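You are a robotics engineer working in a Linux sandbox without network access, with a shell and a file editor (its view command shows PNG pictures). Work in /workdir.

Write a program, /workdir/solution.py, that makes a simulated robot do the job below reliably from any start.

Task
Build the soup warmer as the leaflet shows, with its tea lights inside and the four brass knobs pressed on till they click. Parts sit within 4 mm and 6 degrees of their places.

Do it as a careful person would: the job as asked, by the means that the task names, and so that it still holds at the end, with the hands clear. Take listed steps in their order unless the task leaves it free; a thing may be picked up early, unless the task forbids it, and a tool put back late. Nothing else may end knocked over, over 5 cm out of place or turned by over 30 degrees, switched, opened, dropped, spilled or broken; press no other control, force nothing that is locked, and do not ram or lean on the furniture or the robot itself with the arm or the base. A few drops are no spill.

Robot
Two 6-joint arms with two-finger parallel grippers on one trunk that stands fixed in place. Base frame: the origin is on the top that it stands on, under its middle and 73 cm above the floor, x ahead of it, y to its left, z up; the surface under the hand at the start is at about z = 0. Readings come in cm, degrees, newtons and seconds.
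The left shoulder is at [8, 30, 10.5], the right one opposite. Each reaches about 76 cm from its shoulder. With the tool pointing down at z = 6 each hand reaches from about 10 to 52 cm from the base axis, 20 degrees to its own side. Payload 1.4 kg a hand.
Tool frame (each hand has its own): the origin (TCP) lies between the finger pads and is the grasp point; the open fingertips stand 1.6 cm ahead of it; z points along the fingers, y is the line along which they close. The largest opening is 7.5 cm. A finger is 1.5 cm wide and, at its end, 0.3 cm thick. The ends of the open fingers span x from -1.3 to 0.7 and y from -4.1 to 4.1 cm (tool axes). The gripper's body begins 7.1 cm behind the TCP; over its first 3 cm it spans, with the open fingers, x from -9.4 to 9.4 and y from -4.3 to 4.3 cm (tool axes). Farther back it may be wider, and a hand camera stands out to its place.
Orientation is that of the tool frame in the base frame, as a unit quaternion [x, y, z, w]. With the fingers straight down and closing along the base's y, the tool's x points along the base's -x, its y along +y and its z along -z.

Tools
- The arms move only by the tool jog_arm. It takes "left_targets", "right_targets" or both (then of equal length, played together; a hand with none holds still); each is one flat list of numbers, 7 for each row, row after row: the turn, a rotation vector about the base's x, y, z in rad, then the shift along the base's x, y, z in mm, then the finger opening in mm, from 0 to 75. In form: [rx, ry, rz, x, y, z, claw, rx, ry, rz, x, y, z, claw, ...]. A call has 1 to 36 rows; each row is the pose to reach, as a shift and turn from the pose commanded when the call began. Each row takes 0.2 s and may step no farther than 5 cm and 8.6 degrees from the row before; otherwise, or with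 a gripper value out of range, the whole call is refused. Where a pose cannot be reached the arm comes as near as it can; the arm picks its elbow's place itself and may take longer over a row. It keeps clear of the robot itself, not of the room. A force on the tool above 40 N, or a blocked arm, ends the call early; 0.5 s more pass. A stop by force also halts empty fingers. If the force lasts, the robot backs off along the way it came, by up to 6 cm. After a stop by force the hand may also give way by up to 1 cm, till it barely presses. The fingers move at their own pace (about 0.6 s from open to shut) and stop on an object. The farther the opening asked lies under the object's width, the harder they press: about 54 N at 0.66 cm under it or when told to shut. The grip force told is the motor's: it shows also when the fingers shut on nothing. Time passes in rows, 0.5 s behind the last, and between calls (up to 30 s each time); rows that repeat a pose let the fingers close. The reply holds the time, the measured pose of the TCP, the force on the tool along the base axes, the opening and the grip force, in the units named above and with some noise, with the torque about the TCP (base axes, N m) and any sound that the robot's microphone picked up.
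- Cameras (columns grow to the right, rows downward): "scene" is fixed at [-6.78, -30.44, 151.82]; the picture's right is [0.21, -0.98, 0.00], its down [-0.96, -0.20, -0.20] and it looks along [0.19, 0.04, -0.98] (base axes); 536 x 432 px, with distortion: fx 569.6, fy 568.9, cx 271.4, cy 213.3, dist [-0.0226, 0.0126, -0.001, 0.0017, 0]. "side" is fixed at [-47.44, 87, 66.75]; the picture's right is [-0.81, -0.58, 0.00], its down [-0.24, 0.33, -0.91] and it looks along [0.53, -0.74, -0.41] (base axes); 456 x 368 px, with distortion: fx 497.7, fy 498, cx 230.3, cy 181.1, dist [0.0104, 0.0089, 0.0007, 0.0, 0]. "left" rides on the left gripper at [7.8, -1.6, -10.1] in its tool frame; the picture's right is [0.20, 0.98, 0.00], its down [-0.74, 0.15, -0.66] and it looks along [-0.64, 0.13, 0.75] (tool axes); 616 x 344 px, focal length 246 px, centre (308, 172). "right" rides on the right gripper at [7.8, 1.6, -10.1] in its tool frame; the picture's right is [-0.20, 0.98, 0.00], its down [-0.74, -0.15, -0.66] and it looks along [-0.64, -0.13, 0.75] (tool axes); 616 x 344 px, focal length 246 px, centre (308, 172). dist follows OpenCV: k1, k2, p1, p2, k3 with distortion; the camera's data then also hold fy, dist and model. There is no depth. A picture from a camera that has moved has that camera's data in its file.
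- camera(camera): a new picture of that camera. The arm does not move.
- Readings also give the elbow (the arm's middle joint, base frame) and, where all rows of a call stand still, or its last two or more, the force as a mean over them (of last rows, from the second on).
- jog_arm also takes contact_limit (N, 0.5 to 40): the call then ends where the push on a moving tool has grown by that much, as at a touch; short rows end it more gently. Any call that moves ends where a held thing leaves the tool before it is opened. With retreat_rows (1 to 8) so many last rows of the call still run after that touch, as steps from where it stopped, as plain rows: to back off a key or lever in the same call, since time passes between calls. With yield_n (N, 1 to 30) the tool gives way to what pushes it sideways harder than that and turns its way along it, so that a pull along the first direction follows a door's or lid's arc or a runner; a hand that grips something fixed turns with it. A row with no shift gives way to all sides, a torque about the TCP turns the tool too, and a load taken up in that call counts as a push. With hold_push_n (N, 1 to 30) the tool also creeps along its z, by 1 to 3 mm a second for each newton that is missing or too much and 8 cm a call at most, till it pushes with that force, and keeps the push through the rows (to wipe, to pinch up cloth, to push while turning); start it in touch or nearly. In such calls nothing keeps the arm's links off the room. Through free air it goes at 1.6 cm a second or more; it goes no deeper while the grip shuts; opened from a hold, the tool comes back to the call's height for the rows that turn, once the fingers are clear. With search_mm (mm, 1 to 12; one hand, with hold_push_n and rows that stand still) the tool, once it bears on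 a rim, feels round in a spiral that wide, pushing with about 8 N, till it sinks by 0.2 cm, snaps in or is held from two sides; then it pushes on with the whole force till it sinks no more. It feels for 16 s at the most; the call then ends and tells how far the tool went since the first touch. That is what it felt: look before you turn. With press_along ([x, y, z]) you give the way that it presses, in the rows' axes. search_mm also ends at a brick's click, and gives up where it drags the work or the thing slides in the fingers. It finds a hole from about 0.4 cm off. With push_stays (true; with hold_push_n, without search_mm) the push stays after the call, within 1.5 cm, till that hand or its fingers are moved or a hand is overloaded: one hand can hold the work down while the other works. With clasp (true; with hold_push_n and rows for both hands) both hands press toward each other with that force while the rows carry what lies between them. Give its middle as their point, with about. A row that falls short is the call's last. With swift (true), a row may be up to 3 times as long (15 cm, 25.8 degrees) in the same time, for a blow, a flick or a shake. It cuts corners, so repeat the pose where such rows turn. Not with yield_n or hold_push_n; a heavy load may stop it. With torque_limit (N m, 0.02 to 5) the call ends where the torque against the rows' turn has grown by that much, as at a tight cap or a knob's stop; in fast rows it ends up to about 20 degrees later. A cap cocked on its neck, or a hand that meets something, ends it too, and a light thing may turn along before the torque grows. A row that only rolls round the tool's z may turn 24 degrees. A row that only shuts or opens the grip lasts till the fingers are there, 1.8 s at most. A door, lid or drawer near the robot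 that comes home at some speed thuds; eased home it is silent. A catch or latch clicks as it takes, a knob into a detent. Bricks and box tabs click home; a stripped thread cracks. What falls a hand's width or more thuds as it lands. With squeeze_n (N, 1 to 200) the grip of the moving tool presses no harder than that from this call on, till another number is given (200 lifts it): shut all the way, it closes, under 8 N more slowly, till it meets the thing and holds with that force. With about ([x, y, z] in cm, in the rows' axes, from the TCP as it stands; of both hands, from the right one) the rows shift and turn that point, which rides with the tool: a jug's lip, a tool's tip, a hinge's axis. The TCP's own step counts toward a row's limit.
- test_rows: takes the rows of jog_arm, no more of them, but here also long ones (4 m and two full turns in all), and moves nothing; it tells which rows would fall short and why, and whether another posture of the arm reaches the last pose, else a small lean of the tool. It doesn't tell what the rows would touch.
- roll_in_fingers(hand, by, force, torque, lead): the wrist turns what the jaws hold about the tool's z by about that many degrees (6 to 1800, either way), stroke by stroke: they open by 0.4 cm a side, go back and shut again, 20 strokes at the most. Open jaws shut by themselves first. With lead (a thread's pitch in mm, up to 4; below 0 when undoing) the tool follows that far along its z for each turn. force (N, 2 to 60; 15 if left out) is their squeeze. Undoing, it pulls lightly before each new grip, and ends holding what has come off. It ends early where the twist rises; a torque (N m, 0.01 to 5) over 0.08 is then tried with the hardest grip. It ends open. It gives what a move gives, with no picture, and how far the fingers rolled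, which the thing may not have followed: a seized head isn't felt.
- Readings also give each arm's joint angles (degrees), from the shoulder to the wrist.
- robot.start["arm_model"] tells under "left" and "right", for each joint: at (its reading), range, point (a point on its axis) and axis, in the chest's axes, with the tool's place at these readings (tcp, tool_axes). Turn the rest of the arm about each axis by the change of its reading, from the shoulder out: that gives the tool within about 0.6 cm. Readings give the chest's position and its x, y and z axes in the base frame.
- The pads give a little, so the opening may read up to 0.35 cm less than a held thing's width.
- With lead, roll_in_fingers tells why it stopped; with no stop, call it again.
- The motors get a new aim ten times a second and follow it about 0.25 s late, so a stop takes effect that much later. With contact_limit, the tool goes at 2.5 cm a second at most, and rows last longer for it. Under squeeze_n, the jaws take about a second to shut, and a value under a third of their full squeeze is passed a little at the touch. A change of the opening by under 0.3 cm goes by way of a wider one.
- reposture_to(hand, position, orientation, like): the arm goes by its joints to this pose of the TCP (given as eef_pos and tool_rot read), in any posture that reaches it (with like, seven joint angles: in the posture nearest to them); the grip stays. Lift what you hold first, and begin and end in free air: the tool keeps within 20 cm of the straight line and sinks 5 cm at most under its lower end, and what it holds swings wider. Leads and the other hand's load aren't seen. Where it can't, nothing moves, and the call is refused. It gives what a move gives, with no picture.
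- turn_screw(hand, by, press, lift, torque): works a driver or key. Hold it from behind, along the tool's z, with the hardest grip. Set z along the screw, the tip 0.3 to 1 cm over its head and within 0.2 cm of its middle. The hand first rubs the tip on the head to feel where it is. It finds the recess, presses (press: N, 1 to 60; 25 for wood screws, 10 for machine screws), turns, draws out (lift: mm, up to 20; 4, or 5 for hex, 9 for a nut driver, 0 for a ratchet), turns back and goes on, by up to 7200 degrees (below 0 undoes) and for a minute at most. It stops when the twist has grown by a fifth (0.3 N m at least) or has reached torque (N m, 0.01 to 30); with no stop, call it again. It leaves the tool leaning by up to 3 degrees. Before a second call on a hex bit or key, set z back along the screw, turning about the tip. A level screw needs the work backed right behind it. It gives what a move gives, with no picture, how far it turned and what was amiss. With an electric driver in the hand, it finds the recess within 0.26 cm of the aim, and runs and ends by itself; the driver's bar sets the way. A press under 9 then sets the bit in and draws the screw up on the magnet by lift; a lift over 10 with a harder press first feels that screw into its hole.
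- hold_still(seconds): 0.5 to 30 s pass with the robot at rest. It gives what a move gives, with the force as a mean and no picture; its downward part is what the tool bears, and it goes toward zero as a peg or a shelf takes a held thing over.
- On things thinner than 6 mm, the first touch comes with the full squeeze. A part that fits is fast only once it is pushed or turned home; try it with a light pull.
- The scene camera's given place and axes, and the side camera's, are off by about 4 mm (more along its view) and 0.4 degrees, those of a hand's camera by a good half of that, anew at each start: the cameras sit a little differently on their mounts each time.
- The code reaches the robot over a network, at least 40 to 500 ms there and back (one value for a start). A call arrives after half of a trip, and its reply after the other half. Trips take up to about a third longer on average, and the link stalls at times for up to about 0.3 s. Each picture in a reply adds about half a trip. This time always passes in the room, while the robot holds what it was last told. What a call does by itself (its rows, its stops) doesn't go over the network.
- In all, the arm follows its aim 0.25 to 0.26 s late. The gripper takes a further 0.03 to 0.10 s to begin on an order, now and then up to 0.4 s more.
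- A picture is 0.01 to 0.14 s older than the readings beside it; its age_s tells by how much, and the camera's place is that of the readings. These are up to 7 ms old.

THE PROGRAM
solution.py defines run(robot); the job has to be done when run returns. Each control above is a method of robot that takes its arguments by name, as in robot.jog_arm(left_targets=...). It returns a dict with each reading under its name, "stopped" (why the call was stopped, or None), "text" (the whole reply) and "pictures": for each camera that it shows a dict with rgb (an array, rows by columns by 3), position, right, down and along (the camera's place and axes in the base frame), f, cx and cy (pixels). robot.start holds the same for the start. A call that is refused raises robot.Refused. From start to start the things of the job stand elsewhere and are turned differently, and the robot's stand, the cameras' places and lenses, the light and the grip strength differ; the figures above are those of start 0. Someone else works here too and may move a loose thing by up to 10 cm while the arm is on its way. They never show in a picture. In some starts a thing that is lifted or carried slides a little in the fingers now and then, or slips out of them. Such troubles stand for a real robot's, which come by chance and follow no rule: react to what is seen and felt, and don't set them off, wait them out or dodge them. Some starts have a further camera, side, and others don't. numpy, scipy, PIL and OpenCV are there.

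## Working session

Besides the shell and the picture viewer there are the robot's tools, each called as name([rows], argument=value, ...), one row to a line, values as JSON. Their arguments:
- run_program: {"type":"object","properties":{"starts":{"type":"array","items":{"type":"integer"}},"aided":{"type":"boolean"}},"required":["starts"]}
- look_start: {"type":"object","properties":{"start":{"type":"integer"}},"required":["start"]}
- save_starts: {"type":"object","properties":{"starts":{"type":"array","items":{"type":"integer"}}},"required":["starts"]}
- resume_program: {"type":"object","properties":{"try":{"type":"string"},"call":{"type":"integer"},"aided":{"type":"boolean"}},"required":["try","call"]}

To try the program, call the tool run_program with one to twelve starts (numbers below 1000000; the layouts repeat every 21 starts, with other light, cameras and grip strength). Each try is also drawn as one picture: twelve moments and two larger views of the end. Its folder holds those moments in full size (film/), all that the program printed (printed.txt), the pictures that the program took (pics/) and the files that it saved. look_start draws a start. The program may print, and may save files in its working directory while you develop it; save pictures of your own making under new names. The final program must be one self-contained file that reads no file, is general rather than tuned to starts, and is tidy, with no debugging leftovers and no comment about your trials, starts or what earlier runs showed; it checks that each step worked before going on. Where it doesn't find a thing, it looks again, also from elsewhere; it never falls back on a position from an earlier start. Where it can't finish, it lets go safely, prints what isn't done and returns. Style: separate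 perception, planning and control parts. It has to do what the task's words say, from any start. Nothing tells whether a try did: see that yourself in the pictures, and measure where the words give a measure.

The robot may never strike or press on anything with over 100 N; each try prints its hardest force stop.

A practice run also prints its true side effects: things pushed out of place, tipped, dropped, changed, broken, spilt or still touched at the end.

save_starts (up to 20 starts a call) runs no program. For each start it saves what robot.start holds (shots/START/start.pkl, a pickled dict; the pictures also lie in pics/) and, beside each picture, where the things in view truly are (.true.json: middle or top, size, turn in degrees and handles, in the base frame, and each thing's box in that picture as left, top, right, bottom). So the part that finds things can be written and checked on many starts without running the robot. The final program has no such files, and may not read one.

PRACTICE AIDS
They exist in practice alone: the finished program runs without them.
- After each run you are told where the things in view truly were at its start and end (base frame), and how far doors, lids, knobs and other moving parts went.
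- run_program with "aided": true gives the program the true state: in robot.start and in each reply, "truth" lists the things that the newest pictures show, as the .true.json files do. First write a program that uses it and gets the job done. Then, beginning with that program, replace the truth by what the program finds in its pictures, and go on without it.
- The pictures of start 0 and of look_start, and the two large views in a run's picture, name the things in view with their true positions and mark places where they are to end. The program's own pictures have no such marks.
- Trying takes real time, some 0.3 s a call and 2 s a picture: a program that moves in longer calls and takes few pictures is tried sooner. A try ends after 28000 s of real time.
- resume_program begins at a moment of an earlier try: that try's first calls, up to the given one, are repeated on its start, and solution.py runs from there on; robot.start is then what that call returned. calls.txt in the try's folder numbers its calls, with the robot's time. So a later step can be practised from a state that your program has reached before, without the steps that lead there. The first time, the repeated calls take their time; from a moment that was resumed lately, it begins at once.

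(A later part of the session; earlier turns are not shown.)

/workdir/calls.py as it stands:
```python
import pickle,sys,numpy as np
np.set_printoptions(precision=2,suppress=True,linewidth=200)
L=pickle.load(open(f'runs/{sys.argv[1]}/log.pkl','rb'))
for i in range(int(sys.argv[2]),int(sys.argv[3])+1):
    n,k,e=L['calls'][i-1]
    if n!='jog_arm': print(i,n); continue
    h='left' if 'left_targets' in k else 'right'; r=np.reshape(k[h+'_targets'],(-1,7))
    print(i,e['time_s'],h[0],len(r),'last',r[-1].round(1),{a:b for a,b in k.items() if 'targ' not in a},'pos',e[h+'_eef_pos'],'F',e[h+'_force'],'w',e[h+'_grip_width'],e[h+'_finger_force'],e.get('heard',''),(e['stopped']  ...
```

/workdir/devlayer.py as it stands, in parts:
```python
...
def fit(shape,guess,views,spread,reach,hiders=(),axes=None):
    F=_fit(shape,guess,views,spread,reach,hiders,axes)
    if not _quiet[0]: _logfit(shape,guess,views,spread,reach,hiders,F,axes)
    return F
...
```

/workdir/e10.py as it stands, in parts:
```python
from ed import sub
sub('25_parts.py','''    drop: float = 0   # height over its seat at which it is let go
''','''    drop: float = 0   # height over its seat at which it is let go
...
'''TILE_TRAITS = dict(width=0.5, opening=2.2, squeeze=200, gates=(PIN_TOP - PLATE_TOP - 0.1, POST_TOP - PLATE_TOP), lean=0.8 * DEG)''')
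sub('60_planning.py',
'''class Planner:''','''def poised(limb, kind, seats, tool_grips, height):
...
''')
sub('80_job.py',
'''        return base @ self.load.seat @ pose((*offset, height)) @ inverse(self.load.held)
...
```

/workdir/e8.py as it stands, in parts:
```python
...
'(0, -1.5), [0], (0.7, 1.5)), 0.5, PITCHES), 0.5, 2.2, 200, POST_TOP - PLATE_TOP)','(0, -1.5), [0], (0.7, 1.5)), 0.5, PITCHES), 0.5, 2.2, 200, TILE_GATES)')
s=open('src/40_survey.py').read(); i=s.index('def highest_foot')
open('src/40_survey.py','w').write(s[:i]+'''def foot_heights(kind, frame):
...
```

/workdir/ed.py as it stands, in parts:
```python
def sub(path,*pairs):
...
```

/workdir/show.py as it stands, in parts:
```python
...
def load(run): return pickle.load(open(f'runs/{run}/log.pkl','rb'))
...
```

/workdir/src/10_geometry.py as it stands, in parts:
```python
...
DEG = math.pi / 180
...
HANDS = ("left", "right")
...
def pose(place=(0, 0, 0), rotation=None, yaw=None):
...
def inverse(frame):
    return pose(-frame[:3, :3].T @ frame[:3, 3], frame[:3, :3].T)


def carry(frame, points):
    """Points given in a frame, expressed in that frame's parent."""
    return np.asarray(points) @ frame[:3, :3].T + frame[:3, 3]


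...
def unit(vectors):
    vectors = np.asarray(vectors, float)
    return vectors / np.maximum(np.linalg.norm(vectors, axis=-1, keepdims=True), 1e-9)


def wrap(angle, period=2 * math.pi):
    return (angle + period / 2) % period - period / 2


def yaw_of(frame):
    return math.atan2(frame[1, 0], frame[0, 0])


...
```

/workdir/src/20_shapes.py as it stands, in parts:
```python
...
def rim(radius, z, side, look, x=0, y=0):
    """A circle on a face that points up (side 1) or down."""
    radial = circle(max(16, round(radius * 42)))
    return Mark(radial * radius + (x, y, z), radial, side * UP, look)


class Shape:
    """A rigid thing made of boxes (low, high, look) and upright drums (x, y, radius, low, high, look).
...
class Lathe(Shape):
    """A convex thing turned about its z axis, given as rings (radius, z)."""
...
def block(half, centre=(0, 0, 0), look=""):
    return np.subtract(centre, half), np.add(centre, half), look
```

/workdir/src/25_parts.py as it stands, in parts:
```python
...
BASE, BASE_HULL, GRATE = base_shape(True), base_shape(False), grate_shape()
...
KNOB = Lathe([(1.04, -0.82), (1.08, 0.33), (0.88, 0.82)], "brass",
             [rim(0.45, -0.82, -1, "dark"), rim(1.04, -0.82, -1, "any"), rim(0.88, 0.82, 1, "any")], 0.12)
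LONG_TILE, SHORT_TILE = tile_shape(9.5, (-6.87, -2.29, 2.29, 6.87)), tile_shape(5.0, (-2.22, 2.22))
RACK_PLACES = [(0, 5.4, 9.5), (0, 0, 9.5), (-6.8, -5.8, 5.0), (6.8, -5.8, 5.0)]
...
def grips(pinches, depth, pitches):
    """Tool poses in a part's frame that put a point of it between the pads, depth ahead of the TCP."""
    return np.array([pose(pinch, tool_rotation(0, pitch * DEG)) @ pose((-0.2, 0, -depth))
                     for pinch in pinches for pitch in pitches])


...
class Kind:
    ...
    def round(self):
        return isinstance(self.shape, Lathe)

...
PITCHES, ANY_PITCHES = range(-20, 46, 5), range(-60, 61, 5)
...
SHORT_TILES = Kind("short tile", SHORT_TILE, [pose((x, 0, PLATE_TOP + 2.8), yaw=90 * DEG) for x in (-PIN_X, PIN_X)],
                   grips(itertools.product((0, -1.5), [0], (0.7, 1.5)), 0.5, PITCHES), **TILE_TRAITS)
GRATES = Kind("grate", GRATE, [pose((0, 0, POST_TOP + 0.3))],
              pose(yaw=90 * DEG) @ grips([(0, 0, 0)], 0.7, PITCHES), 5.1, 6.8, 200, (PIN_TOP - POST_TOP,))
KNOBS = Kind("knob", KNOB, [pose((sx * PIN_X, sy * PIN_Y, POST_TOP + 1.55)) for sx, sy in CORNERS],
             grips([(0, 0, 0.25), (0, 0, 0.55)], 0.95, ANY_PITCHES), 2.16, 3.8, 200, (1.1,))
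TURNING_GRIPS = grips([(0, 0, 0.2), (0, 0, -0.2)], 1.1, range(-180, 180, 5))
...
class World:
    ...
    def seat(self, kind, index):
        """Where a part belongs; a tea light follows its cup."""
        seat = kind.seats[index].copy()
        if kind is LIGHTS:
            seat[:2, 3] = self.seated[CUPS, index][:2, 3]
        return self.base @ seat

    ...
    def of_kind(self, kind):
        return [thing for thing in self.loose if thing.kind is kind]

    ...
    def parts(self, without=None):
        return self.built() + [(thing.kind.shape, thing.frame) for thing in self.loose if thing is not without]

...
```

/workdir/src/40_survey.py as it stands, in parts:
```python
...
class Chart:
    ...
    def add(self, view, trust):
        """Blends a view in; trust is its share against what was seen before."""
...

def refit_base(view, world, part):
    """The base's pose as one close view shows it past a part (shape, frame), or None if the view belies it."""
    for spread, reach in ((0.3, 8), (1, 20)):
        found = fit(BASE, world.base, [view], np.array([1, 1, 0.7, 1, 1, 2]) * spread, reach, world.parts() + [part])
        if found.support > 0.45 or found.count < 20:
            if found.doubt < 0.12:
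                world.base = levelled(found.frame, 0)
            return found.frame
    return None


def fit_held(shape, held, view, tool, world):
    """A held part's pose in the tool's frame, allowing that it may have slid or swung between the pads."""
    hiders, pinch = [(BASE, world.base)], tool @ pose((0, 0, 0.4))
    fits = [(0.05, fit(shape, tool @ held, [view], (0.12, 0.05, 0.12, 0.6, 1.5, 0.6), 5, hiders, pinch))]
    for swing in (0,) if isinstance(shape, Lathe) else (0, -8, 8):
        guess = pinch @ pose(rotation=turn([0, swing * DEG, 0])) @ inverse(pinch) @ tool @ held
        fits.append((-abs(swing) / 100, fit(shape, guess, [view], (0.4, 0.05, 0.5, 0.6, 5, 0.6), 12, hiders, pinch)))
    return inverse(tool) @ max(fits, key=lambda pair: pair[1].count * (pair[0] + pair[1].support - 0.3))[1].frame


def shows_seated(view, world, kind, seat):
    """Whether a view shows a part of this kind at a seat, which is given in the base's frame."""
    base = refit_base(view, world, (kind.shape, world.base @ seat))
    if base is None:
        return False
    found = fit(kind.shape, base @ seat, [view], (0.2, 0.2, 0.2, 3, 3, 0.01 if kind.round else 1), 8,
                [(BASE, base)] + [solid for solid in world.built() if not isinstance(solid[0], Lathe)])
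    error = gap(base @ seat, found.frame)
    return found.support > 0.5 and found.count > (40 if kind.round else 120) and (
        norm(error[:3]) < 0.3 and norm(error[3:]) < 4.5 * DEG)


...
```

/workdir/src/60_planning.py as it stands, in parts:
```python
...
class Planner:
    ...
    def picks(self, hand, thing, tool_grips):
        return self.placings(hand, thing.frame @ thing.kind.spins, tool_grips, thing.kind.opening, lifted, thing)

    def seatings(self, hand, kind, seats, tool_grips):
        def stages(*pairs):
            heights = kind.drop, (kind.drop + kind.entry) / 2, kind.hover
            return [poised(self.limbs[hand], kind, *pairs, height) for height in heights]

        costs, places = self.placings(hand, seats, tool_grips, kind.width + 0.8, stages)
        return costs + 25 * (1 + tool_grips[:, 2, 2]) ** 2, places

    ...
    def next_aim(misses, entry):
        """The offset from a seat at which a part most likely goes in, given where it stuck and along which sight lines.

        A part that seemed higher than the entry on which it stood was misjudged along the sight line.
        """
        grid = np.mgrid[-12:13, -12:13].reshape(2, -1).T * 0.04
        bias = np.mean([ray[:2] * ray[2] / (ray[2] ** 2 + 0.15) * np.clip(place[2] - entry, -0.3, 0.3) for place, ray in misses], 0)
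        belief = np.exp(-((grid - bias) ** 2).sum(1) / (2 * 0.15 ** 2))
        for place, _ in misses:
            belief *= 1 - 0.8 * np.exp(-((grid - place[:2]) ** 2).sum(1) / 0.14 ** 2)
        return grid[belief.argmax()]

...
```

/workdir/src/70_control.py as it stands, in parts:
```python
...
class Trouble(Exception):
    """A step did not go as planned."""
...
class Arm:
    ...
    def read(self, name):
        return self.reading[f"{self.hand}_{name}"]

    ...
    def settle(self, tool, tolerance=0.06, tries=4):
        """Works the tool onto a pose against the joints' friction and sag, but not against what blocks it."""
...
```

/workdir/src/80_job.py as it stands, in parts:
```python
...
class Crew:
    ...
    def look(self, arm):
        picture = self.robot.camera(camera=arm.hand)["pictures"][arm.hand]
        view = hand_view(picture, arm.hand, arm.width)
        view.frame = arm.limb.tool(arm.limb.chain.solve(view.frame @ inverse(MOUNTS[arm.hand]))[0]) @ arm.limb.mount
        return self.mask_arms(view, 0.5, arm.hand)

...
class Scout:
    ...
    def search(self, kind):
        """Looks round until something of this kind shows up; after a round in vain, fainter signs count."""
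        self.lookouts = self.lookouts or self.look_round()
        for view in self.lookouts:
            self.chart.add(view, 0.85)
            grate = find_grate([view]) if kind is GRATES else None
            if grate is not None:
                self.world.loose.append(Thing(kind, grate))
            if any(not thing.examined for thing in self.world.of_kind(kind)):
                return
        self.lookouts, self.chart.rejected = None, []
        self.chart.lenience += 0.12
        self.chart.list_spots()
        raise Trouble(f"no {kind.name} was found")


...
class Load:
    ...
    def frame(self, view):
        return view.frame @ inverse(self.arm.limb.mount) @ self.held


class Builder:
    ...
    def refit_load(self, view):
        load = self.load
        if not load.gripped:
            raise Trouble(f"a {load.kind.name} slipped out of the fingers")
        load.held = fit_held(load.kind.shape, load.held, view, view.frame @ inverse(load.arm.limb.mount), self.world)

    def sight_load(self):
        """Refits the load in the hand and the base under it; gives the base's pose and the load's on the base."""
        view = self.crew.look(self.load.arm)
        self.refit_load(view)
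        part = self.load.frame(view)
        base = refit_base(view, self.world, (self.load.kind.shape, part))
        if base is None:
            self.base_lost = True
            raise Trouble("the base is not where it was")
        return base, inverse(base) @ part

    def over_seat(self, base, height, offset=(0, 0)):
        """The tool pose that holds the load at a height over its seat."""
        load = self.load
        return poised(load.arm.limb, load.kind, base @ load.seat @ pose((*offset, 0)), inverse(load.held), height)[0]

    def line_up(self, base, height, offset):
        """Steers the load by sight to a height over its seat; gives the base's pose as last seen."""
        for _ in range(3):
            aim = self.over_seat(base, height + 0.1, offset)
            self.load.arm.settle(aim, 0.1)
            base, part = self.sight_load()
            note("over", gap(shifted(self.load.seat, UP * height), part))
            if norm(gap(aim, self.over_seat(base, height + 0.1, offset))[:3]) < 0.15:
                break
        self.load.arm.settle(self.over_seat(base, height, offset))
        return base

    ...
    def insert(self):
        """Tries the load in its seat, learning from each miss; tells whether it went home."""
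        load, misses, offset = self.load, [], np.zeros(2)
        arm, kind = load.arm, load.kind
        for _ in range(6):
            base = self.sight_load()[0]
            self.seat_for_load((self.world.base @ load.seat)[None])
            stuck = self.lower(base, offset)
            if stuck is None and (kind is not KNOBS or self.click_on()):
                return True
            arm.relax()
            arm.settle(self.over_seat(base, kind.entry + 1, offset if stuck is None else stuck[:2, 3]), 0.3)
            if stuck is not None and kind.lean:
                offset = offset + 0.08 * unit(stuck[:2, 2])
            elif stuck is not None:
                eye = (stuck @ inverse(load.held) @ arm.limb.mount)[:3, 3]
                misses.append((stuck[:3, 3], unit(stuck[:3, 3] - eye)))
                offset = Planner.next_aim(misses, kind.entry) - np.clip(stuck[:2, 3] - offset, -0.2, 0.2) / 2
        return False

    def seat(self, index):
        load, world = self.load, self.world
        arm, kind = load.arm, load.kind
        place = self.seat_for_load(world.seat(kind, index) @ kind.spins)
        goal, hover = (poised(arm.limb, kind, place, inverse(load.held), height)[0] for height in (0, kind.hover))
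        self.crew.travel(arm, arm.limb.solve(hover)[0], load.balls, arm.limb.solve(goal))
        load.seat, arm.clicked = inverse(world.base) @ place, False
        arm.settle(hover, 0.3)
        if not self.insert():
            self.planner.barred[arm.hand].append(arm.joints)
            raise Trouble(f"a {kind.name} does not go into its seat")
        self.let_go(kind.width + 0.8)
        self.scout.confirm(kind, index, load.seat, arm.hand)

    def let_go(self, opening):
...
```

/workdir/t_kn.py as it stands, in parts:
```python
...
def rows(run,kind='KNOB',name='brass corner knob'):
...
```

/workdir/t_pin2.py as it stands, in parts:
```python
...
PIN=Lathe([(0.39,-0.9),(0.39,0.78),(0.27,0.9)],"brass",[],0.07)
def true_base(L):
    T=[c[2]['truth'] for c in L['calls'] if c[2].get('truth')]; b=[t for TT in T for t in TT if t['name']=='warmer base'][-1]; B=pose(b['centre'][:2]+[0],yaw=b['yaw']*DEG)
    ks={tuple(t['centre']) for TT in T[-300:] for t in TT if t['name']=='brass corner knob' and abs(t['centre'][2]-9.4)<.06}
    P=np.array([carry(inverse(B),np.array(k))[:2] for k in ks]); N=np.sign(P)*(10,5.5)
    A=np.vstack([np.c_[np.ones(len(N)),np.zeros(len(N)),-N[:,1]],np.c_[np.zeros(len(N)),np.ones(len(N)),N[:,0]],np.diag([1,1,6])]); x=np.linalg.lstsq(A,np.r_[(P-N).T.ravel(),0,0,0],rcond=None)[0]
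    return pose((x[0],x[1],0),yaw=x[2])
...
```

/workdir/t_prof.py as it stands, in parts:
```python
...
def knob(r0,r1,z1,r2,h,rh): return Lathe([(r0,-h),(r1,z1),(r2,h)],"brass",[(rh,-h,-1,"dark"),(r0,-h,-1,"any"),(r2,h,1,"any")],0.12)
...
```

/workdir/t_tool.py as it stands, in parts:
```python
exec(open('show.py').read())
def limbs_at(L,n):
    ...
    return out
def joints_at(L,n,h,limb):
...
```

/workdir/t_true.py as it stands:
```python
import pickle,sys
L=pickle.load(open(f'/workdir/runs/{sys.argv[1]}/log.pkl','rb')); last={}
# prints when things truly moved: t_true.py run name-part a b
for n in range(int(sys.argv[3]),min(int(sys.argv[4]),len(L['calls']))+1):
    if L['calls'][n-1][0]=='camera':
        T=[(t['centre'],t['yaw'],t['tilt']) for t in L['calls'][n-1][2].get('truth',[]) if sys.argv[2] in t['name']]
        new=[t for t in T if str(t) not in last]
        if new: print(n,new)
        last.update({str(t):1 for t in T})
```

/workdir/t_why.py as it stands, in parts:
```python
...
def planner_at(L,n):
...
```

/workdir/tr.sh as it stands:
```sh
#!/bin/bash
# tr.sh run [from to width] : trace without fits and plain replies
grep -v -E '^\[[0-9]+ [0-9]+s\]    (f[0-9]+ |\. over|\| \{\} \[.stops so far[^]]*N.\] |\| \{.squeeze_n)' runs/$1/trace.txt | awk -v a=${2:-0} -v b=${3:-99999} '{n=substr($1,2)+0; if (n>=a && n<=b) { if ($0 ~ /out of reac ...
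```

```bash
cd /workdir && cat > t_pin3.py <<'EOF'
exec(open('t_pin2.py').read())
FAT=Shape(drums=[(0,0,.6,-.6,1.1,'')]); ALL=[]
def pad(sx,sy): return Shape([block((1.3,1.3,.3),look='iron'),block((1.2,.6,.3),(-sx*2.4,0,0),'iron'),block((.6,1.2,.3),(0,-sy*2.4,0),'iron')],marks=[rim(.5,.3,1,'any')],spacing=.15)
for run in sys.argv[1:]:
    L,out=rows(run); C=inverse(true_base(L)); S_=None; res=[]
    for r in out:
        f=L['fits'][r[2]]; B=f['F'][0]; K=f['hiders'][-1][1]; sg=np.sign(r[3][:2]); N=np.r_[sg*(10,5.5),8.7]; G=B@pose(N)
        b=[t for t in L['calls'][f['n']-1][2]['truth'] if t['name']=='warmer base'][0]; flip=abs(wrap(yaw_of(B)-b['yaw']*DEG))>1.5; Z=pose(yaw=math.pi*flip); true=carry(Z@C@Z,r[4])-N
        if not (r[3][2]>12.2 or (S_ and r[3][2]>10.2 and r[0]-S_[0]<70 and len(res[-1][2])<6)): continue
        f,S,V,H=parts(run,L,r[2]); B2=fit(BASE,f['guess'],V,f['spread'],f['reach'],H+[(FAT,G)]).frame; G2=B2@pose(N)
        P=fit(pad(*sg),G2@pose((0,0,-.6)),V,(.2,.2,.02,.01,.01,1),8,[H[-1],(PIN,G2)]); G3=P.frame@pose((0,0,.6))
        if r[3][2]>12.2:
            F=fit(PIN,G2,V,(.2,.2,.02,.01,.01,.01),8,[(GRATE,B2@GRATES.seats[0]),H[-1]])
            S_=(r[0],F.frame,inverse(G2)@F.frame,inverse(G3)@F.frame); res.append([run[4:],r[0],[],F.support,P.support])
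        else:
            e=[r[5]@(B[:3,:3].T@(K-P)[:3,3]-true)*10 for P in(G,G2@S_[2],G3@S_[3])]; res[-1][2].append(np.ravel(np.array(e)[:,:2]))
    for a,n,e,s1,s2 in res:
        if e: e=np.array(e); ALL.append(e[0]); print(a,n,len(e),'base',e[:,:2].mean(0).round(1),'offs',e[:,2:4].mean(0).round(1),'sd',e[:,2:4].std(0).round(1),'pad',e[:,4:].mean(0).round(1),'sd',e[:,4:].std(0).round(1),round(s1,2),round(s2,2))
print(np.sqrt(np.mean(np.square(ALL),0)))
EOF
OMP_NUM_THREADS=1 python3 t_pin3.py 022_start19 022_start14 021_start1 020_start5 020_start18 | sed -E 's/ +/ /g'
```

```text
start19 603 6 base [-2.4 -2. ] offs [-0.2 -0.6] sd [0.2 0.3] pad [-0.3 -0.4] sd [0.1 0.3] 0.73 0.65
start19 720 4 base [-0.9 -0.3] offs [-2.3 -0.1] sd [0.1 0.3] pad [-2.2 0.5] sd [0.1 0.3] 0.75 0.54
start19 770 6 base [-2.9 0.4] offs [-1.6 0.7] sd [0.2 0.4] pad [-1.9 0.5] sd [0.8 0.2] 0.75 0.6
start19 902 6 base [-2. -0.6] offs [ 1.3 -0.6] sd [0.7 0.1] pad [ 2. -1.] sd [0.9 0.4] 0.72 0.51
start19 991 6 base [-1.1 -0.2] offs [ 2.3 -0.3] sd [2.9 0.3] pad [ 0.4 -0.6] sd [0.6 0.3] 0.78 0.64
start14 597 1 base [-0.2 -0.1] offs [-0.3 0.4] sd [0. 0.] pad [-0.3 1.1] sd [0. 0.] 0.68 0.64
start14 633 1 base [0.2 0.1] offs [ 0.2 -0.1] sd [0. 0.] pad [ 0.3 -0.1] sd [0. 0.] 0.73 0.71
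start14 703 1 base [0.7 0.1] offs [1. 0.6] sd [0. 0.] pad [0.9 0.5] sd [0. 0.] 0.72 0.68
start14 775 1 base [-0.1 -0.3] offs [0. 0.2] sd [0. 0.] pad [-0.4 0.1] sd [0. 0.] 0.79 0.64
start1 526 6 base [-1.1 -0.3] offs [-0.9 -0. ] sd [0.4 0.4] pad [-1.2 -0.2] sd [0.4 0.3] 0.66 0.58
start1 583 1 base [-0.4 1.4] offs [0.2 0.8] sd [0. 0.] pad [0.8 0.6] sd [0. 0.] 0.8 0.43
start1 696 1 base [-1.3 0.5] offs [-1.4 0.9] sd [0. 0.] pad [2.1 1. ] sd [0. 0.] 0.72 0.54
start1 737 2 base [ 0.2 -0.2] offs [-0.6 -0.3] sd [0.3 0.3] pad [-1. -0.3] sd [0.2 0.2] 0.8 0.58
start5 595 1 base [-0.4 -0.6] offs [-0.4 -0.4] sd [0. 0.] pad [-0. -0.5] sd [0. 0.] 0.63 0.6
start5 631 1 base [-0.3 -0.7] offs [-0.5 -0.3] sd [0. 0.] pad [-0.3 -0.4] sd [0. 0.] 0.61 0.84
start5 664 1 base [-0.2 -0.3] offs [-0.4 -0. ] sd [0. 0.] pad [-0.6 -0.1] sd [0. 0.] 0.62 0.61
start5 733 1 base [1.3 0. ] offs [0.3 0.1] sd [0. 0.] pad [0.1 0. ] sd [0. 0.] 0.74 0.64
start18 579 2 base [-0.2 0. ] offs [-0.7 -0.2] sd [0.2 0. ] pad [-0.3 -0.1] sd [0.2 0. ] 0.73 0.74
start18 625 1 base [-1.2 0.2] offs [-0.4 0.3] sd [0. 0.] pad [-0.6 0.3] sd [0. 0.] 0.65 0.66
start18 651 1 base [ 0.3 -0.3] offs [ 0.6 -0.3] sd [0. 0.] pad [ 0.6 -0. ] sd [0. 0.] 0.8 0.69
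start18 694 5 base [1. 0.1] offs [ 0.3 -0. ] sd [0.4 0.1] pad [0.3 0. ] sd [0.4 0.1] 0.69 0.66
[1.41 0.66 0.83 0.43 1.09 0.49]
```

```bash
cd /workdir && awk '{n=substr($1,2)+0; if ((n>=599 && n<=680)||(n>=767&&n<=852)) print}' runs/022_start19/trace.txt | grep -E "\. (over|in)" | sed -E 's/ +/ /g; s/\[ /[/g; s/ [0-9]+s\] \./]/' | awk '{printf "%s %s %s %s %s;", $1,$2,$3,$4,$5; if ($2=="in") print ""}'; python3 calls.py 022_start19 770 787 | cut -c1-200
```

```text
[606] over [0.1 -1.4 0.4;[609] over [0.8 0.4 -1.2;[613] in [1.3 0.9 11.8;
[621] over [-0.9 0.1 2.5;[628] in [-1.2 -0.5 11.8;
[633] over [0.4 0.9 1.5;[640] in [-0.9 1.7 11.8;
[646] over [1.4 0.3 1.4;[652] in [1.6 -1.6 11.7;
[659] over [-1.2 0.4 2.1;[666] in [1.2 2.1 11.9;
[672] over [-1.6 -1.2 0.2;[677] in [0.6 -1.6 11.8;
[775] over [-0.7 1.3 -0.6;[780] over [0.5 1.2 1.2;[787] in [2.4 1.2 11.5;
[793] over [-0.7 1.6 0.3;[795] over [0.1 0.8 2.2;[802] in [-1.4 -0.1 11.6;
[807] over [1. 0.9 1.1;[814] in [2.5 1. 11.4;
[822] over [-0.8 2.5 0.4;[826] over [1.1 0.3 1.2;[832] in [-0.2 -0.5 11.7;
[837] over [0.4 1.5 2.1;[841] in [0.3 3. 11.5;
[848] over [1.2 1.5 1.5;[852] in [-0.3 2. 11.6;
770 camera
771 1026.1 r 1 last [ -0.    0.    0.    0.   -0.3 -17.9   0. ] {} pos [38.38, -9.78, 12.17] F [1.3, -0.2, 0.0] w 2.06 58.7  
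772 1027.0 r 1 last [ 0.  -0.   0.  -1.1  0.2 -0.7  0. ] {} pos [38.35, -9.73, 11.88] F [1.4, -0.2, 0.8] w 2.06 59.1  
773 1027.8 r 1 last [ 0.  -0.   0.  -0.5 -0.2  1.3  0. ] {} pos [38.32, -9.72, 11.92] F [1.2, 0.0, 0.6] w 2.06 59.6  
774 1028.6 r 1 last [ 0.  -0.   0.  -0.5 -0.4  1.8  0. ] {} pos [38.27, -9.81, 12.07] F [1.0, -1.1, -0.4] w 2.06 59.2  
775 camera
776 1029.8 r 1 last [ 0.  -0.   0.   1.5  1.4  1.7  0. ] {} pos [38.29, -9.63, 12.24] F [-1.8, -1.2, -0.8] w 2.06 59.4  
777 1030.9 r 1 last [-0.   0.  -0.   1.3 -0.4 -0.   0. ] {} pos [38.54, -9.65, 12.63] F [4.4, 2.7, 0.7] w 2.06 58.9  
778 1031.8 r 1 last [-0.   0.   0.  -0.7 -0.1 -2.4  0. ] {} pos [38.44, -9.65, 12.54] F [0.3, -0.2, -0.9] w 2.06 59.0  
779 1032.6 r 1 last [-0.   0.  -0.  -0.2 -0.2 -3.   0. ] {} pos [38.35, -9.7, 12.18] F [-1.0, -1.2, -0.4] w 2.06 58.9  
780 camera
781 1033.8 r 1 last [ 0.  -0.  -0.   1.2  0.4 -0.9  0. ] {} pos [38.39, -9.67, 12.17] F [0.8, 0.0, -1.3] w 2.06 58.7  
782 1034.6 r 1 last [ 0.   0.   0.   0.8  0.1 -0.8  0. ] {} pos [38.38, -9.66, 11.99] F [-3.3, -2.0, -0.8] w 2.06 59.2  
783 1035.4 r 1 last [ 0.  -0.   0.   0.6 -0.   0.6  0. ] {} pos [38.38, -9.66, 12.0] F [-1.3, -0.2, -0.6] w 2.06 59.2  
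784 1036.3 r 1 last [ 0.  -0.   0.   0.9 -0.   0.9  0. ] {} pos [38.57, -9.64, 11.96] F [-1.9, -2.0, -0.4] w 2.06 59.0  
785 1037.9 r 5 last [ 0.   0.   0.  -1.  -0.1 -8.7  0. ] {} pos [38.55, -9.52, 11.85] F [4.8, 3.0, 5.3] w 2.06 58.7  
786 1039.5 r 5 last [-0.   0.  -0.  -0.8 -1.3 -7.6  0. ] {} pos [38.62, -9.64, 11.79] F [2.2, 1.8, 7.4] w 2.06 58.8  
787 camera
```

```bash
cd /workdir && python3 calls.py 022_start19 933 974 | cut -c1-150; grep -E "^\[961" runs/022_start19/trace.txt | cut -c1-500; python3 t_true.py 022_start19 knob 960 1100 | cut -c1-150 | head -20
```

```text
933 1218.5 r 5 last [ 0.  -0.  -0.  -0.   0.4 -8.6  0. ] {} pos [27.41, -6.47, 11.88] F [1.2, 2.1, 1.8] w 2.03 59.0  
934 1219.9 r 4 last [-0.   0.   0.  -0.1  0.4 -5.6  0. ] {} pos [27.34, -6.44, 11.86] F [0.3, 1.9, 5.2] w 2.03 59.5  
935 camera
936 1221.7 r 4 last [-0.   0.   0.   1.5 -2.5 -9.2  0. ] {} pos [27.43, -6.5, 11.8] F [-0.9, 0.5, 9.7] w 2.03 58.8  
937 1223.3 r 5 last [-0.   0.   0.   0.6 -1.9 -8.6  0. ] {} pos [27.45, -6.5, 11.76] F [-1.4, 1.6, 14.5] w 2.03 59.1  
938 camera
939 1225.1 r 4 last [ 0.   0.   0.  -1.7  2.  20.2  0. ] {} pos [27.38, -6.43, 11.86] F [-2.5, -2.9, 0.4] w 2.03 59.0  
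940 1226.0 r 1 last [ 0.  -0.  -0.   0.5 -1.  13.8  0. ] {} pos [27.41, -6.63, 12.61] F [-3.5, -3.2, -3.3] w 2.03 59.1  
941 1226.8 r 1 last [ 0.  -0.   0.   0.2  1.   6.3  0. ] {} pos [27.53, -6.51, 13.01] F [3.5, 5.3, 1.5] w 2.03 59.4  
942 camera
943 1228.0 r 1 last [ 0.  -0.   0.   0.1 -2.6 -6.3  0. ] {} pos [27.47, -6.76, 12.41] F [2.8, 3.7, 2.2] w 2.03 58.8  
944 camera
945 1229.1 r 1 last [-0.   0.  -0.   0.6 -0.9  3.7  0. ] {} pos [27.46, -6.92, 12.75] F [0.4, -0.3, -1.3] w 2.03 58.5  
946 1230.0 r 1 last [-0.   0.   0.   0.7  0.7  0.3  0. ] {} pos [27.54, -6.83, 13.04] F [-4.0, -4.0, -3.3] w 2.03 59.0  
947 1230.8 r 1 last [-0.   0.   0.  -0.  -0.1 -1.6  0. ] {} pos [27.59, -6.81, 13.01] F [0.5, -0.2, -0.9] w 2.03 59.3  
948 1231.7 r 1 last [-0.   0.   0.  -0.6 -0.4 -2.3  0. ] {} pos [27.58, -6.83, 12.82] F [1.0, 2.4, 1.5] w 2.03 59.1  
949 camera
950 1232.8 r 1 last [ 0.   0.  -0.  -0.3 -0.3 -2.1  0. ] {} pos [27.54, -6.92, 12.49] F [1.4, 2.0, 0.4] w 2.03 59.2  
951 camera
952 1234.0 r 1 last [ 0.  -0.  -0.   0.3  0.8  1.7  0. ] {} pos [27.5, -6.89, 12.49] F [-0.3, 0.3, -0.6] w 2.03 58.7  
953 1235.0 r 1 last [ 0.  -0.  -0.   0.7  0.5  1.7  0. ] {} pos [27.66, -6.85, 12.67] F [-2.6, -2.1, -3.1] w 2.03 59.0  
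954 1235.9 r 1 last [ 0.  -0.   0.  -0.5  0.1 -0.   0. ] {} pos [27.63, -6.83, 12.69] F [0.9, 1.6, 0.8] w 2.03 59.1  
955 1237.7 r 6 last [ -0.    0.    0.   -0.7   0.1 -10.2   0. ] {} pos [27.53, -6.91, 11.66] F [0.8, 0.9, 0.8] w 2.03 59.3  
956 camera
957 1238.9 r 1 last [ 0.  -0.   0.  -0.1  1.1 -4.8  0. ] {} pos [27.47, -6.84, 11.25] F [0.6, 1.0, 0.2] w 2.03 59.3  
958 camera
959 1241.8 r 10 last [0. 0. 0. 0. 0. 0. 0.] {'hold_push_n': 20, 'press_along': [0, 0, -1]} pos [27.35, -6.84, 10.56] F [0.9, 0.4, 18.5] w 2.05 59.0 sn
960 1244.5 r 10 last [0. 0. 0. 0. 0. 0. 0.] {'hold_push_n': 2, 'press_along': [0, 0, -1]} pos [27.39, -6.88, 10.62] F [-2.3, -2.5, 7.5] w 2.05 59.5  
961 1245.5 r 1 last [ 0.   0.   0.   0.   0.   0.  29.6] {} pos [27.35, -7.0, 10.2] F [0.2, -0.6, 0.2] w 2.97 0.0  stopped in row 1 (right hand): the 
962 1247.1 r 5 last [-0.   0.  -0.   0.1 -0.6 40.  29.6] {} pos [27.43, -6.97, 13.92] F [-1.2, -1.9, -0.9] w 2.97 0.0  
963 camera
964 test_rows
965 1253.3 r 4 last [ -0.    0.   -0.  -26.1 -30.5  39.9  38. ] {} pos [24.9, -10.03, 17.7] F [2.8, 0.9, 1.5] w 3.84 0.0  
966 1257.9 r 20 last [   0.    -0.1   -2.3  -20.1 -223.6 -110.    38. ] {} pos [22.78, -32.28, 7.14] F [0.8, -0.2, 0.5] w 3.84 0.0  
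967 camera
968 1259.0 r 1 last [-0.   0.  -0.   1.2 -1.  -9.5 38. ] {} pos [22.99, -32.41, 6.17] F [-1.0, -0.5, 1.3] w 3.84 0.1  
969 1260.4 r 4 last [  0.    0.    0.   -0.7   1.1 -27.9  38. ] {} pos [22.97, -32.35, 3.43] F [-0.3, -1.4, 1.1] w 3.84 0.1  
970 1261.3 r 1 last [ 0.   0.   0.  -0.5  0.6 -2.5 38. ] {} pos [22.86, -32.3, 3.2] F [0.5, -0.6, 0.7] w 3.84 0.0  
971 1262.3 r 1 last [0. 0. 0. 0. 0. 0. 0.] {'squeeze_n': 200} pos [22.84, -32.35, 3.2] F [0.7, 0.4, 1.0] w 2.1 59.3  
972 1264.0 r 5 last [ 0.  -0.   0.  -0.3 -1.  40.1  0. ] {} pos [22.62, -32.43, 6.98] F [-0.6, 1.2, -0.5] w 0.0 39.5  
973 camera
974 1265.2 r 1 last [ 0.   0.   0.   0.   0.   0.  29.6] {} pos [22.64, -32.42, 7.04] F [-0.6, 0.3, -0.4] w 2.99 0.0  
[961 1246s]    | {} ['stopped in row 1 (right hand): the force on the tool passed its limit at 40 N (the readings are from after the stop); the commanded pose is now the measured one'] STOP stopped in row 1 (right hand): the force on the tool passed its limit at 40 N (the readings are from after the stop); the commanded pose is now the measured one [0.2, -0.6, 0.2] 2.97 0.0
963 [([33.2, 12.4, 9.4], 0.0, 0), ([27.6, -6.8, 9.4], 120.0, 0), ([15.4, 2.3, 0.9], 8.0, 0)]
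967 [([22.8, -32.4, 1.8], -56.0, 0)]
973 [([22.0, -33.0, 1.8], -56.0, 0)]
986 [([15.4, 2.2, 4.4], 8.0, 1)]
991 [([38.4, -9.5, 13.0], 21.0, 0)]
995 [([38.3, -9.7, 10.7], 22.0, 1)]
999 [([38.4, -9.6, 10.9], 23.0, 1)]
1003 [([38.2, -9.8, 10.8], 22.0, 0)]
1007 [([37.9, -10.0, 10.5], 22.0, 1)]
1010 [([38.0, -9.8, 11.0], 23.0, 1)]
1015 [([38.6, -9.5, 10.7], 23.0, 1)]
1022 [([38.5, -9.4, 10.5], 23.0, 1)]
1026 [([38.7, -9.3, 11.3], 23.0, 1)]
1029 [([38.4, -9.5, 10.6], 23.0, 0)]
1031 [([38.4, -9.6, 11.0], 23.0, 0)]
1038 [([38.5, -9.6, 10.5], 23.0, 1)]
1041 [([38.5, -9.6, 11.0], 23.0, 1)]
1044 [([38.3, -9.7, 10.9], 23.0, 0)]
1047 [([38.0, -9.8, 10.8], 22.0, 0)]
1049 [([37.9, -9.8, 10.8], 22.0, 0)]
```

```bash
cd /workdir && cat > t_why2.py <<'EOF'
exec(open('t_why.py').read().split("if sys.argv")[0])
L=load('022_start19'); w,P=planner_at(L,475); t=w.of_kind(SHORT_TILES)[0]; k=SHORT_TILES
pin=list(itertools.product((1.5,0,-1.5,-2.5),(0.7,1.5,2.1))); G=grips([(x,0,z) for x,z in pin],.5,range(10,61,5))
for h in HANDS:
    c,_=P.picks(h,t,G); s,pl=P.seatings(h,k,w.seat(k,1)@k.spins,G)
    for p,a,b in zip(pin,c.reshape(len(pin),-1),s.reshape(len(pin),-1)): print(h[0],p,''.join('p' if x<99 else '.' for x in a),''.join('s' if x<99 else '.' for x in b),(a+b).min().round(1))
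EOF
OMP_NUM_THREADS=1 python3 t_why2.py; ./tr.sh 022_start19 400 467 | grep -E "pick|SEAT"
```

```text
l (1.5, 0.7) .......ppp. .ssssssss.. 4.3
l (1.5, 1.5) .......pppp ssssssssss. 4.1
l (1.5, 2.1) .......pppp sssssssssss 4.0
l (0, 0.7) ........... sssssssss.. inf
l (0, 1.5) ........... sssssssssss inf
l (0, 2.1) ........... sssssssssss inf
l (-1.5, 0.7) ........... sssssss.... inf
l (-1.5, 1.5) ........... sssssssss.. inf
l (-1.5, 2.1) ........... sssssssssss inf
l (-2.5, 0.7) ........... sssss...... inf
l (-2.5, 1.5) ........... ssssss..... inf
l (-2.5, 2.1) ........... ssssssss... inf
r (1.5, 0.7) ppppppppp.. ........... inf
r (1.5, 1.5) pppppppppp. ........... inf
r (1.5, 2.1) pppppppppp. ..........s inf
r (0, 0.7) ppppppppp.. ........... inf
r (0, 1.5) pppppppppp. ..........s inf
r (0, 2.1) pppppppppp. ..........s inf
r (-1.5, 0.7) ppppppppp.. ........... inf
r (-1.5, 1.5) pppppppppp. ........... inf
r (-1.5, 2.1) pppppppppp. ..........s inf
r (-2.5, 0.7) ppppppppp.. ........... inf
r (-2.5, 1.5) pppppppppp. ........... inf
r (-2.5, 2.1) pppppppppp. ........... inf
[449] -> truth [32.8, -8.2, 4.6] y-16.0 T0 SEATED
[458] pick left short tile[31.8 -22.2 3.7]T0l c9.8 ->1 [37.8 11.7 4.6]T0 pitch40
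```

```bash
cd /workdir && ./tr.sh 022_start19 449 467; python3 calls.py 022_start19 459 467 | cut -c1-150;  python3 calls.py 022_start19 496 508 | cut -c1-150; python3 t_true.py 022_start19 short 449 543 | cut -c1-130 | head -14; ./tr.sh 022_start14 190 330 | grep -E "search|miss|TROU|exam|->|pick" | cut -c1-110 | head -40
```

```text
[449] -> truth [32.8, -8.2, 4.6] y-16.0 T0 SEATED
[449] examine short tile[31.3 -21.8 3.7]T0 left
[458] -> truth [32.0, -22.8, 3.7] y-92.0 T0 short tile[31.8 -22.2 3.7]T0l-0.09
[458] pick left short tile[31.8 -22.2 3.7]T0l c9.8 ->1 [37.8 11.7 4.6]T0 pitch40
[467] examine short tile[31.8 -22.2 3.7]T0l left
459 test_rows
460 624.2 l 5 last [  0.1  -0.    0.1  -6.5 -83.9 -39.1  22. ] {} pos [33.44, -22.38, 8.96] F [4.6, -7.2, 1.1] w 2.16 0.1  
461 camera
462 625.4 l 1 last [ 0.   0.   0.  -3.6 -2.4 -3.9 22. ] {} pos [32.81, -22.49, 8.37] F [-3.9, 6.4, -1.5] w 2.16 0.0  
463 626.2 l 1 last [-0.  -0.   0.   1.6 -0.8  1.2 22. ] {} pos [33.01, -22.7, 8.53] F [-2.3, 5.5, -1.7] w 2.16 0.0  
464 627.6 l 4 last [ -0.   -0.   -0.    0.5   0.4 -27.7  22. ] {} pos [33.16, -22.72, 7.47] F [-6.4, 9.2, -0.5] w 2.16 0.0  
465 628.5 l 1 last [  0.    0.   -0.   -1.    0.6 -19.1  22. ] {} pos [32.95, -22.37, 5.06] F [-3.1, 4.3, 1.6] w 2.16 0.0  
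466 629.3 l 1 last [ 0.   0.   0.  -0.8  1.1  8.7 22. ] {} pos [32.93, -22.36, 5.09] F [1.7, -2.2, 0.3] w 2.16 0.1  
467 630.8 l 4 last [ 0.   0.  -0.   0.5  0.3 26.3 22. ] {} pos [32.89, -22.19, 7.23] F [-2.0, 2.3, 0.1] w 2.16 0.0  
496 camera
497 682.2 l 1 last [-0.  -0.  -0.  -3.4  6.  -2.7 22. ] {} pos [32.96, -22.08, 9.13] F [0.0, 0.2, 0.1] w 2.15 0.1  
498 683.0 l 1 last [ 0.   0.  -0.  -2.3  2.8 -8.5 22. ] {} pos [32.54, -21.57, 7.6] F [-6.4, 9.4, -2.3] w 2.15 0.0  
499 684.0 l 1 last [-0.  -0.  -0.   1.2 -1.4  4.1 22. ] {} pos [32.76, -21.82, 7.96] F [6.1, -10.6, 2.3] w 2.15 0.1  
500 684.8 l 1 last [-0.  -0.  -0.  -0.3  0.2  3.2 22. ] {} pos [32.61, -21.82, 7.85] F [1.0, 0.3, -1.3] w 2.15 0.1  
501 686.2 l 4 last [ -0.   -0.   -0.    1.4  -0.1 -23.7  22. ] {} pos [32.68, -21.73, 5.66] F [2.8, -4.2, 1.6] w 2.15 0.1  
502 687.1 l 1 last [ 0.   0.  -0.   0.8 -1.  -3.8 22. ] {} pos [32.76, -21.93, 5.93] F [-3.8, 3.2, -0.4] w 2.15 0.0  
503 687.9 l 1 last [ 0.   0.   0.  -0.   1.  -6.5 22. ] {} pos [32.88, -21.94, 5.59] F [1.3, -2.4, 3.2] w 2.15 0.0  
504 688.7 l 1 last [ 0.   0.   0.  -1.2  1.1 -3.1 22. ] {} pos [32.91, -21.95, 5.63] F [2.3, -3.6, 3.4] w 2.15 0.0  
505 689.7 l 1 last [ 0.   0.   0.   0.6 -2.6  7.8 22. ] {} pos [32.92, -21.92, 5.57] F [-5.4, 6.4, -0.9] w 2.15 0.0  
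506 690.7 l 1 last [0. 0. 0. 0. 0. 0. 0.] {'squeeze_n': 200} pos [32.9, -21.95, 5.68] F [-0.5, 2.1, 0.3] w 0.41 58.8  
507 692.3 l 5 last [ 0.   0.  -0.  -0.1  0.5 40.   0. ] {} pos [32.94, -21.8, 9.71] F [-0.4, 0.6, 1.1] w 0.41 58.4  
508 camera
449 [([32.0, -22.8, 3.7], -92.0, 0), ([32.8, -8.2, 4.6], -16.0, 0)]
508 [([31.9, -22.7, 7.7], -92.0, 1)]
512 [([38.0, 10.9, 13.7], -16.0, 2)]
514 [([38.3, 10.9, 13.0], -16.0, 1)]
521 [([38.5, 11.0, 11.6], -16.0, 1)]
525 [([38.5, 11.0, 10.8], -16.0, 0)]
531 [([38.5, 10.8, 9.9], -16.0, 1)]
533 [([38.4, 10.9, 8.3], -16.0, 1)]
536 [([38.5, 10.8, 4.6], -16.0, 0)]
[191] -> truth [21.5, 63.0, 1.8] y-90.0 T0 tl[21. 63.4 1.7]T0l-0.06
[191] pick left tl[21. 63.4 1.7]T0l c2.2 ->1 [35.7 17.4 3. ]T0 pitch5
[221] -> truth [35.8, 16.8, 3.1] y-178.0 T0 SEATED
[221] search tl
[224] TROUBLE the right arm cannot get to a place
[224] TROUBLE the right arm cannot get to a place
[303] TROUBLE no tl was found
[303] -> tl[16.5 24.4 0.8]T0
[304] examine tl[16.5 24.4 0.8]T0 left
[312] -> truth [17.0, 24.0, 0.9] y-82.0 T0 tl[16.8 24.5 0.8]T0l+0.03
[312] pick left tl[16.8 24.5 0.8]T0l c2.3 ->2 [36.1 29.6 3. ]T0 pitch0
```

```bash
cd /workdir && cat t_where.py; OMP_NUM_THREADS=1 python3 t_where.py 022_start14 LIGHTS 16.7 24.6 0 312 | cut -c1-200
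```

```text
exec(open('t_tool.py').read())
def world_of(L,ws):
    chest=np.array(L['start']['chest position']); w=World([Chain(L['start']['arm_model'][h],chest).foot for h in HANDS])
    w.base,w.middle,w.boards=ws['base'],ws['middle'],ws['boards']; w.fixtures=[(globals()[a],b) for a,b in ws['fixtures']]
    w.loose=[Thing(globals()[k],f,e,l) for k,f,e,l in ws['loose']]; w.seated={(globals()[k],i):f for k,i,f in ws['seated']}; return w
if sys.argv[0].endswith('t_where.py'):
  run=sys.argv[1]; L=load(run); kind=globals()[sys.argv[2]]; p=np.array([float(sys.argv[3]),float(sys.argv[4]),1.5]); a,b=int(sys.argv[5]),int(sys.argv[6]); ims=[]
  near=np.linalg.norm((MAP-p)[...,:2],axis=-1)<1.5
  for n,pv,trust,ws,T in L['chart']:
    if not a<=n<=b: continue
    v=view_of(run,L,pv); u=v.project(p[None])[0]
    if not (0<u[0]<v.covered.shape[1] and 0<u[1]<v.covered.shape[0]): continue
    w=world_of(L,ws); c=Chart(w); c.add(v,1); s=c.blends[kind][near]; s=np.nanmax(s) if np.isfinite(s).any() else np.nan
    r=int(max(14,7*v.focal[0]/norm(v.eye-p))); ims.append(label(cv2.resize(draw(v,[],around(v,p,r),1,.8),(200,200),interpolation=cv2.INTER_CUBIC),f"{n} {pv[0][1]} {s:.2f} {norm((v.eye-p)[:2])/(v.eye-p)[2]:.1f}"))
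  sheet(ims[:24],6)
```

View /workdir/v/a.png

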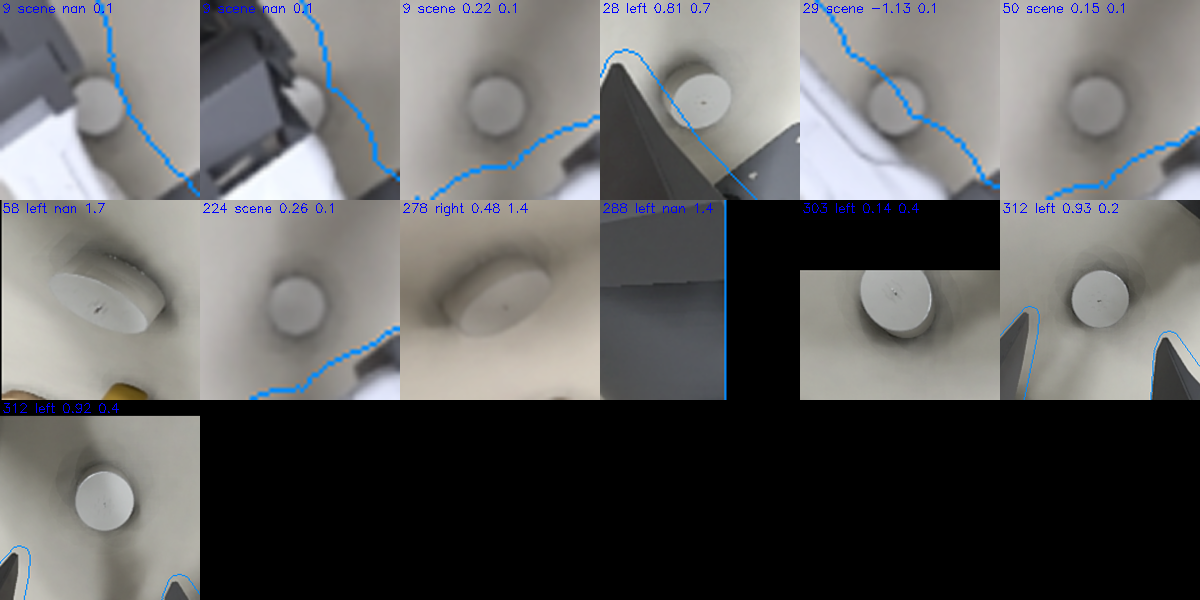

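```bash
cd /workdir && cat > e11.py <<'EOF'
from ed import sub
sub('25_parts.py',
'''LONG_TILE, SHORT_TILE =''','''PIN = Lathe([(0.39, -0.9), (0.39, 0.78), (0.27, 0.9)], "brass", [], 0.07)
PIN_UNDER_KNOB = pose((0, 0, -0.65))
LONG_TILE, SHORT_TILE =''',
'''grips(itertools.product((0, -1.5), [0], (0.7, 1.5)), 0.5, PITCHES)''','''grips(itertools.product((1.5, 0, -1.5), [0], (0.7, 1.5)), 0.5, range(-20, 56, 5))''',
'2.16, 3.8, 200, (1.1,))','2.16, 3.8, 200, (1.15,))')
sub('40_survey.py',
'''def refit_base(view, world, part):
    """The base's pose as one close view shows it past a part (shape, frame), or None if the view belies it."""''',
'''def refit_base(view, world, hiders):
    """The base's pose as one close view shows it past some more hiders, or None if the view belies it."""''',
'world.parts() + [part])','world.parts() + hiders)',
'refit_base(view, world, (kind.shape, world.base @ seat))','refit_base(view, world, [(kind.shape, world.base @ seat)])',
'''def fit_held(''','''def seat_on_pin(view, base, seat, knob):
    """A knob's seat in the base's frame, centred on its pin if the view shows the pin's top past the knob."""
    found = fit(PIN, base @ seat @ PIN_UNDER_KNOB, [view], (0.2, 0.2, 0.02, 0.01, 0.01, 0.01), 8,
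                [(GRATE, base @ GRATES.seats[0]), (KNOB, knob)])
    if found.support < 0.5 or found.count < 25:
        return seat
    return pose((*(inverse(base) @ found.frame)[:2, 3], seat[2, 3]), seat[:3, :3])


def fit_held(''')
sub('60_planning.py',
'''        grid = np.mgrid[-12:13, -12:13].reshape(2, -1).T * 0.04
''','''        grid = np.mgrid[-12:13, -12:13].reshape(2, -1).T * 0.04
        way = unit(misses[0][1][:2])
''',
'''        belief = np.exp(-((grid - bias) ** 2).sum(1) / (2 * 0.15 ** 2))
''','''        belief = np.exp(-0.5 * ((((grid - bias) @ way) / 0.2) ** 2 + (((grid - bias) @ (-way[1], way[0])) / 0.13) ** 2))
''')
sub('80_job.py',
'''        """Looks round until something of this kind shows up; after a round in vain, fainter signs count."""''',
'''        """Looks round until something of this kind shows up; with every view, fainter signs count."""''',
'''            self.chart.add(view, 0.85)
''','''            self.chart.lenience = min(self.chart.lenience + 0.015, 0.35)
            self.chart.add(view, 0.85)
''',
'''        self.chart.lenience += 0.12
''','',
('''        view = self.crew.look(self.load.arm)
        self.refit_load(view)''','''    def over_seat('''),'''        load, world = self.load, self.world
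        view = self.crew.look(load.arm)
        self.refit_load(view)
        part, on_pin = load.frame(view), load.kind is KNOBS
        base = refit_base(view, world, [(load.kind.shape, part)] + [(KNOB, world.base @ load.seat)] * on_pin)
        if base is None:
            self.base_lost = True
            raise Trouble("the base is not where it was")
        if on_pin:
            load.seat = seat_on_pin(view, base, load.seat, part)
        return base, inverse(base) @ part

''',
'self.load.arm.settle(self.over_seat(base, height, offset))','self.load.arm.settle(self.over_seat(base, height, offset), 0.06, 8)',
'for _ in range(6):\n            base = self.sight_load()[0]','for _ in range(9):\n            base = self.sight_load()[0]',
'self.over_seat(base, kind.entry + 1, offset if','self.over_seat(base, kind.hover, offset if')
EOF
python3 e11.py; sed -i "s/>=1100/>=1500/" devlayer.py; ./mk.sh; sed -n '/def sight_load/,/def lower/p' src/80_job.py | head -24; cat ed.py
```

```text
    def sight_load(self):
        """Refits the load in the hand and the base under it; gives the base's pose and the load's on the base."""
        load, world = self.load, self.world
        view = self.crew.look(load.arm)
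        self.refit_load(view)
        part, on_pin = load.frame(view), load.kind is KNOBS
        base = refit_base(view, world, [(load.kind.shape, part)] + [(KNOB, world.base @ load.seat)] * on_pin)
        if base is None:
            self.base_lost = True
            raise Trouble("the base is not where it was")
        if on_pin:
            load.seat = seat_on_pin(view, base, load.seat, part)
        return base, inverse(base) @ part

    def over_seat(self, base, height, offset=(0, 0)):
        """The tool pose that holds the load at a height over its seat."""
        load = self.load
        return poised(load.arm.limb, load.kind, base @ load.seat @ pose((*offset, 0)), inverse(load.held), height)[0]

    def line_up(self, base, height, offset):
        """Steers the load by sight to a height over its seat; gives the base's pose as last seen."""
        for _ in range(3):
            aim = self.over_seat(base, height + 0.1, offset)
            self.load.arm.settle(aim, 0.1)
def sub(path,*pairs):
    p='/workdir/src/'+path if not path.endswith('layer.py') and '/' not in path else path; s=open(p).read()
    for a,b in zip(pairs[::2],pairs[1::2]):
        if isinstance(a,tuple):
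            i=s.index(a[0]); j=s.index(a[1],i) if a[1] else len(s); s=s[:i]+b+s[j:]
        else:
            assert s.count(a)==1,(s.count(a),a); s=s.replace(a,b)
    open(p,'w').write(s)
```

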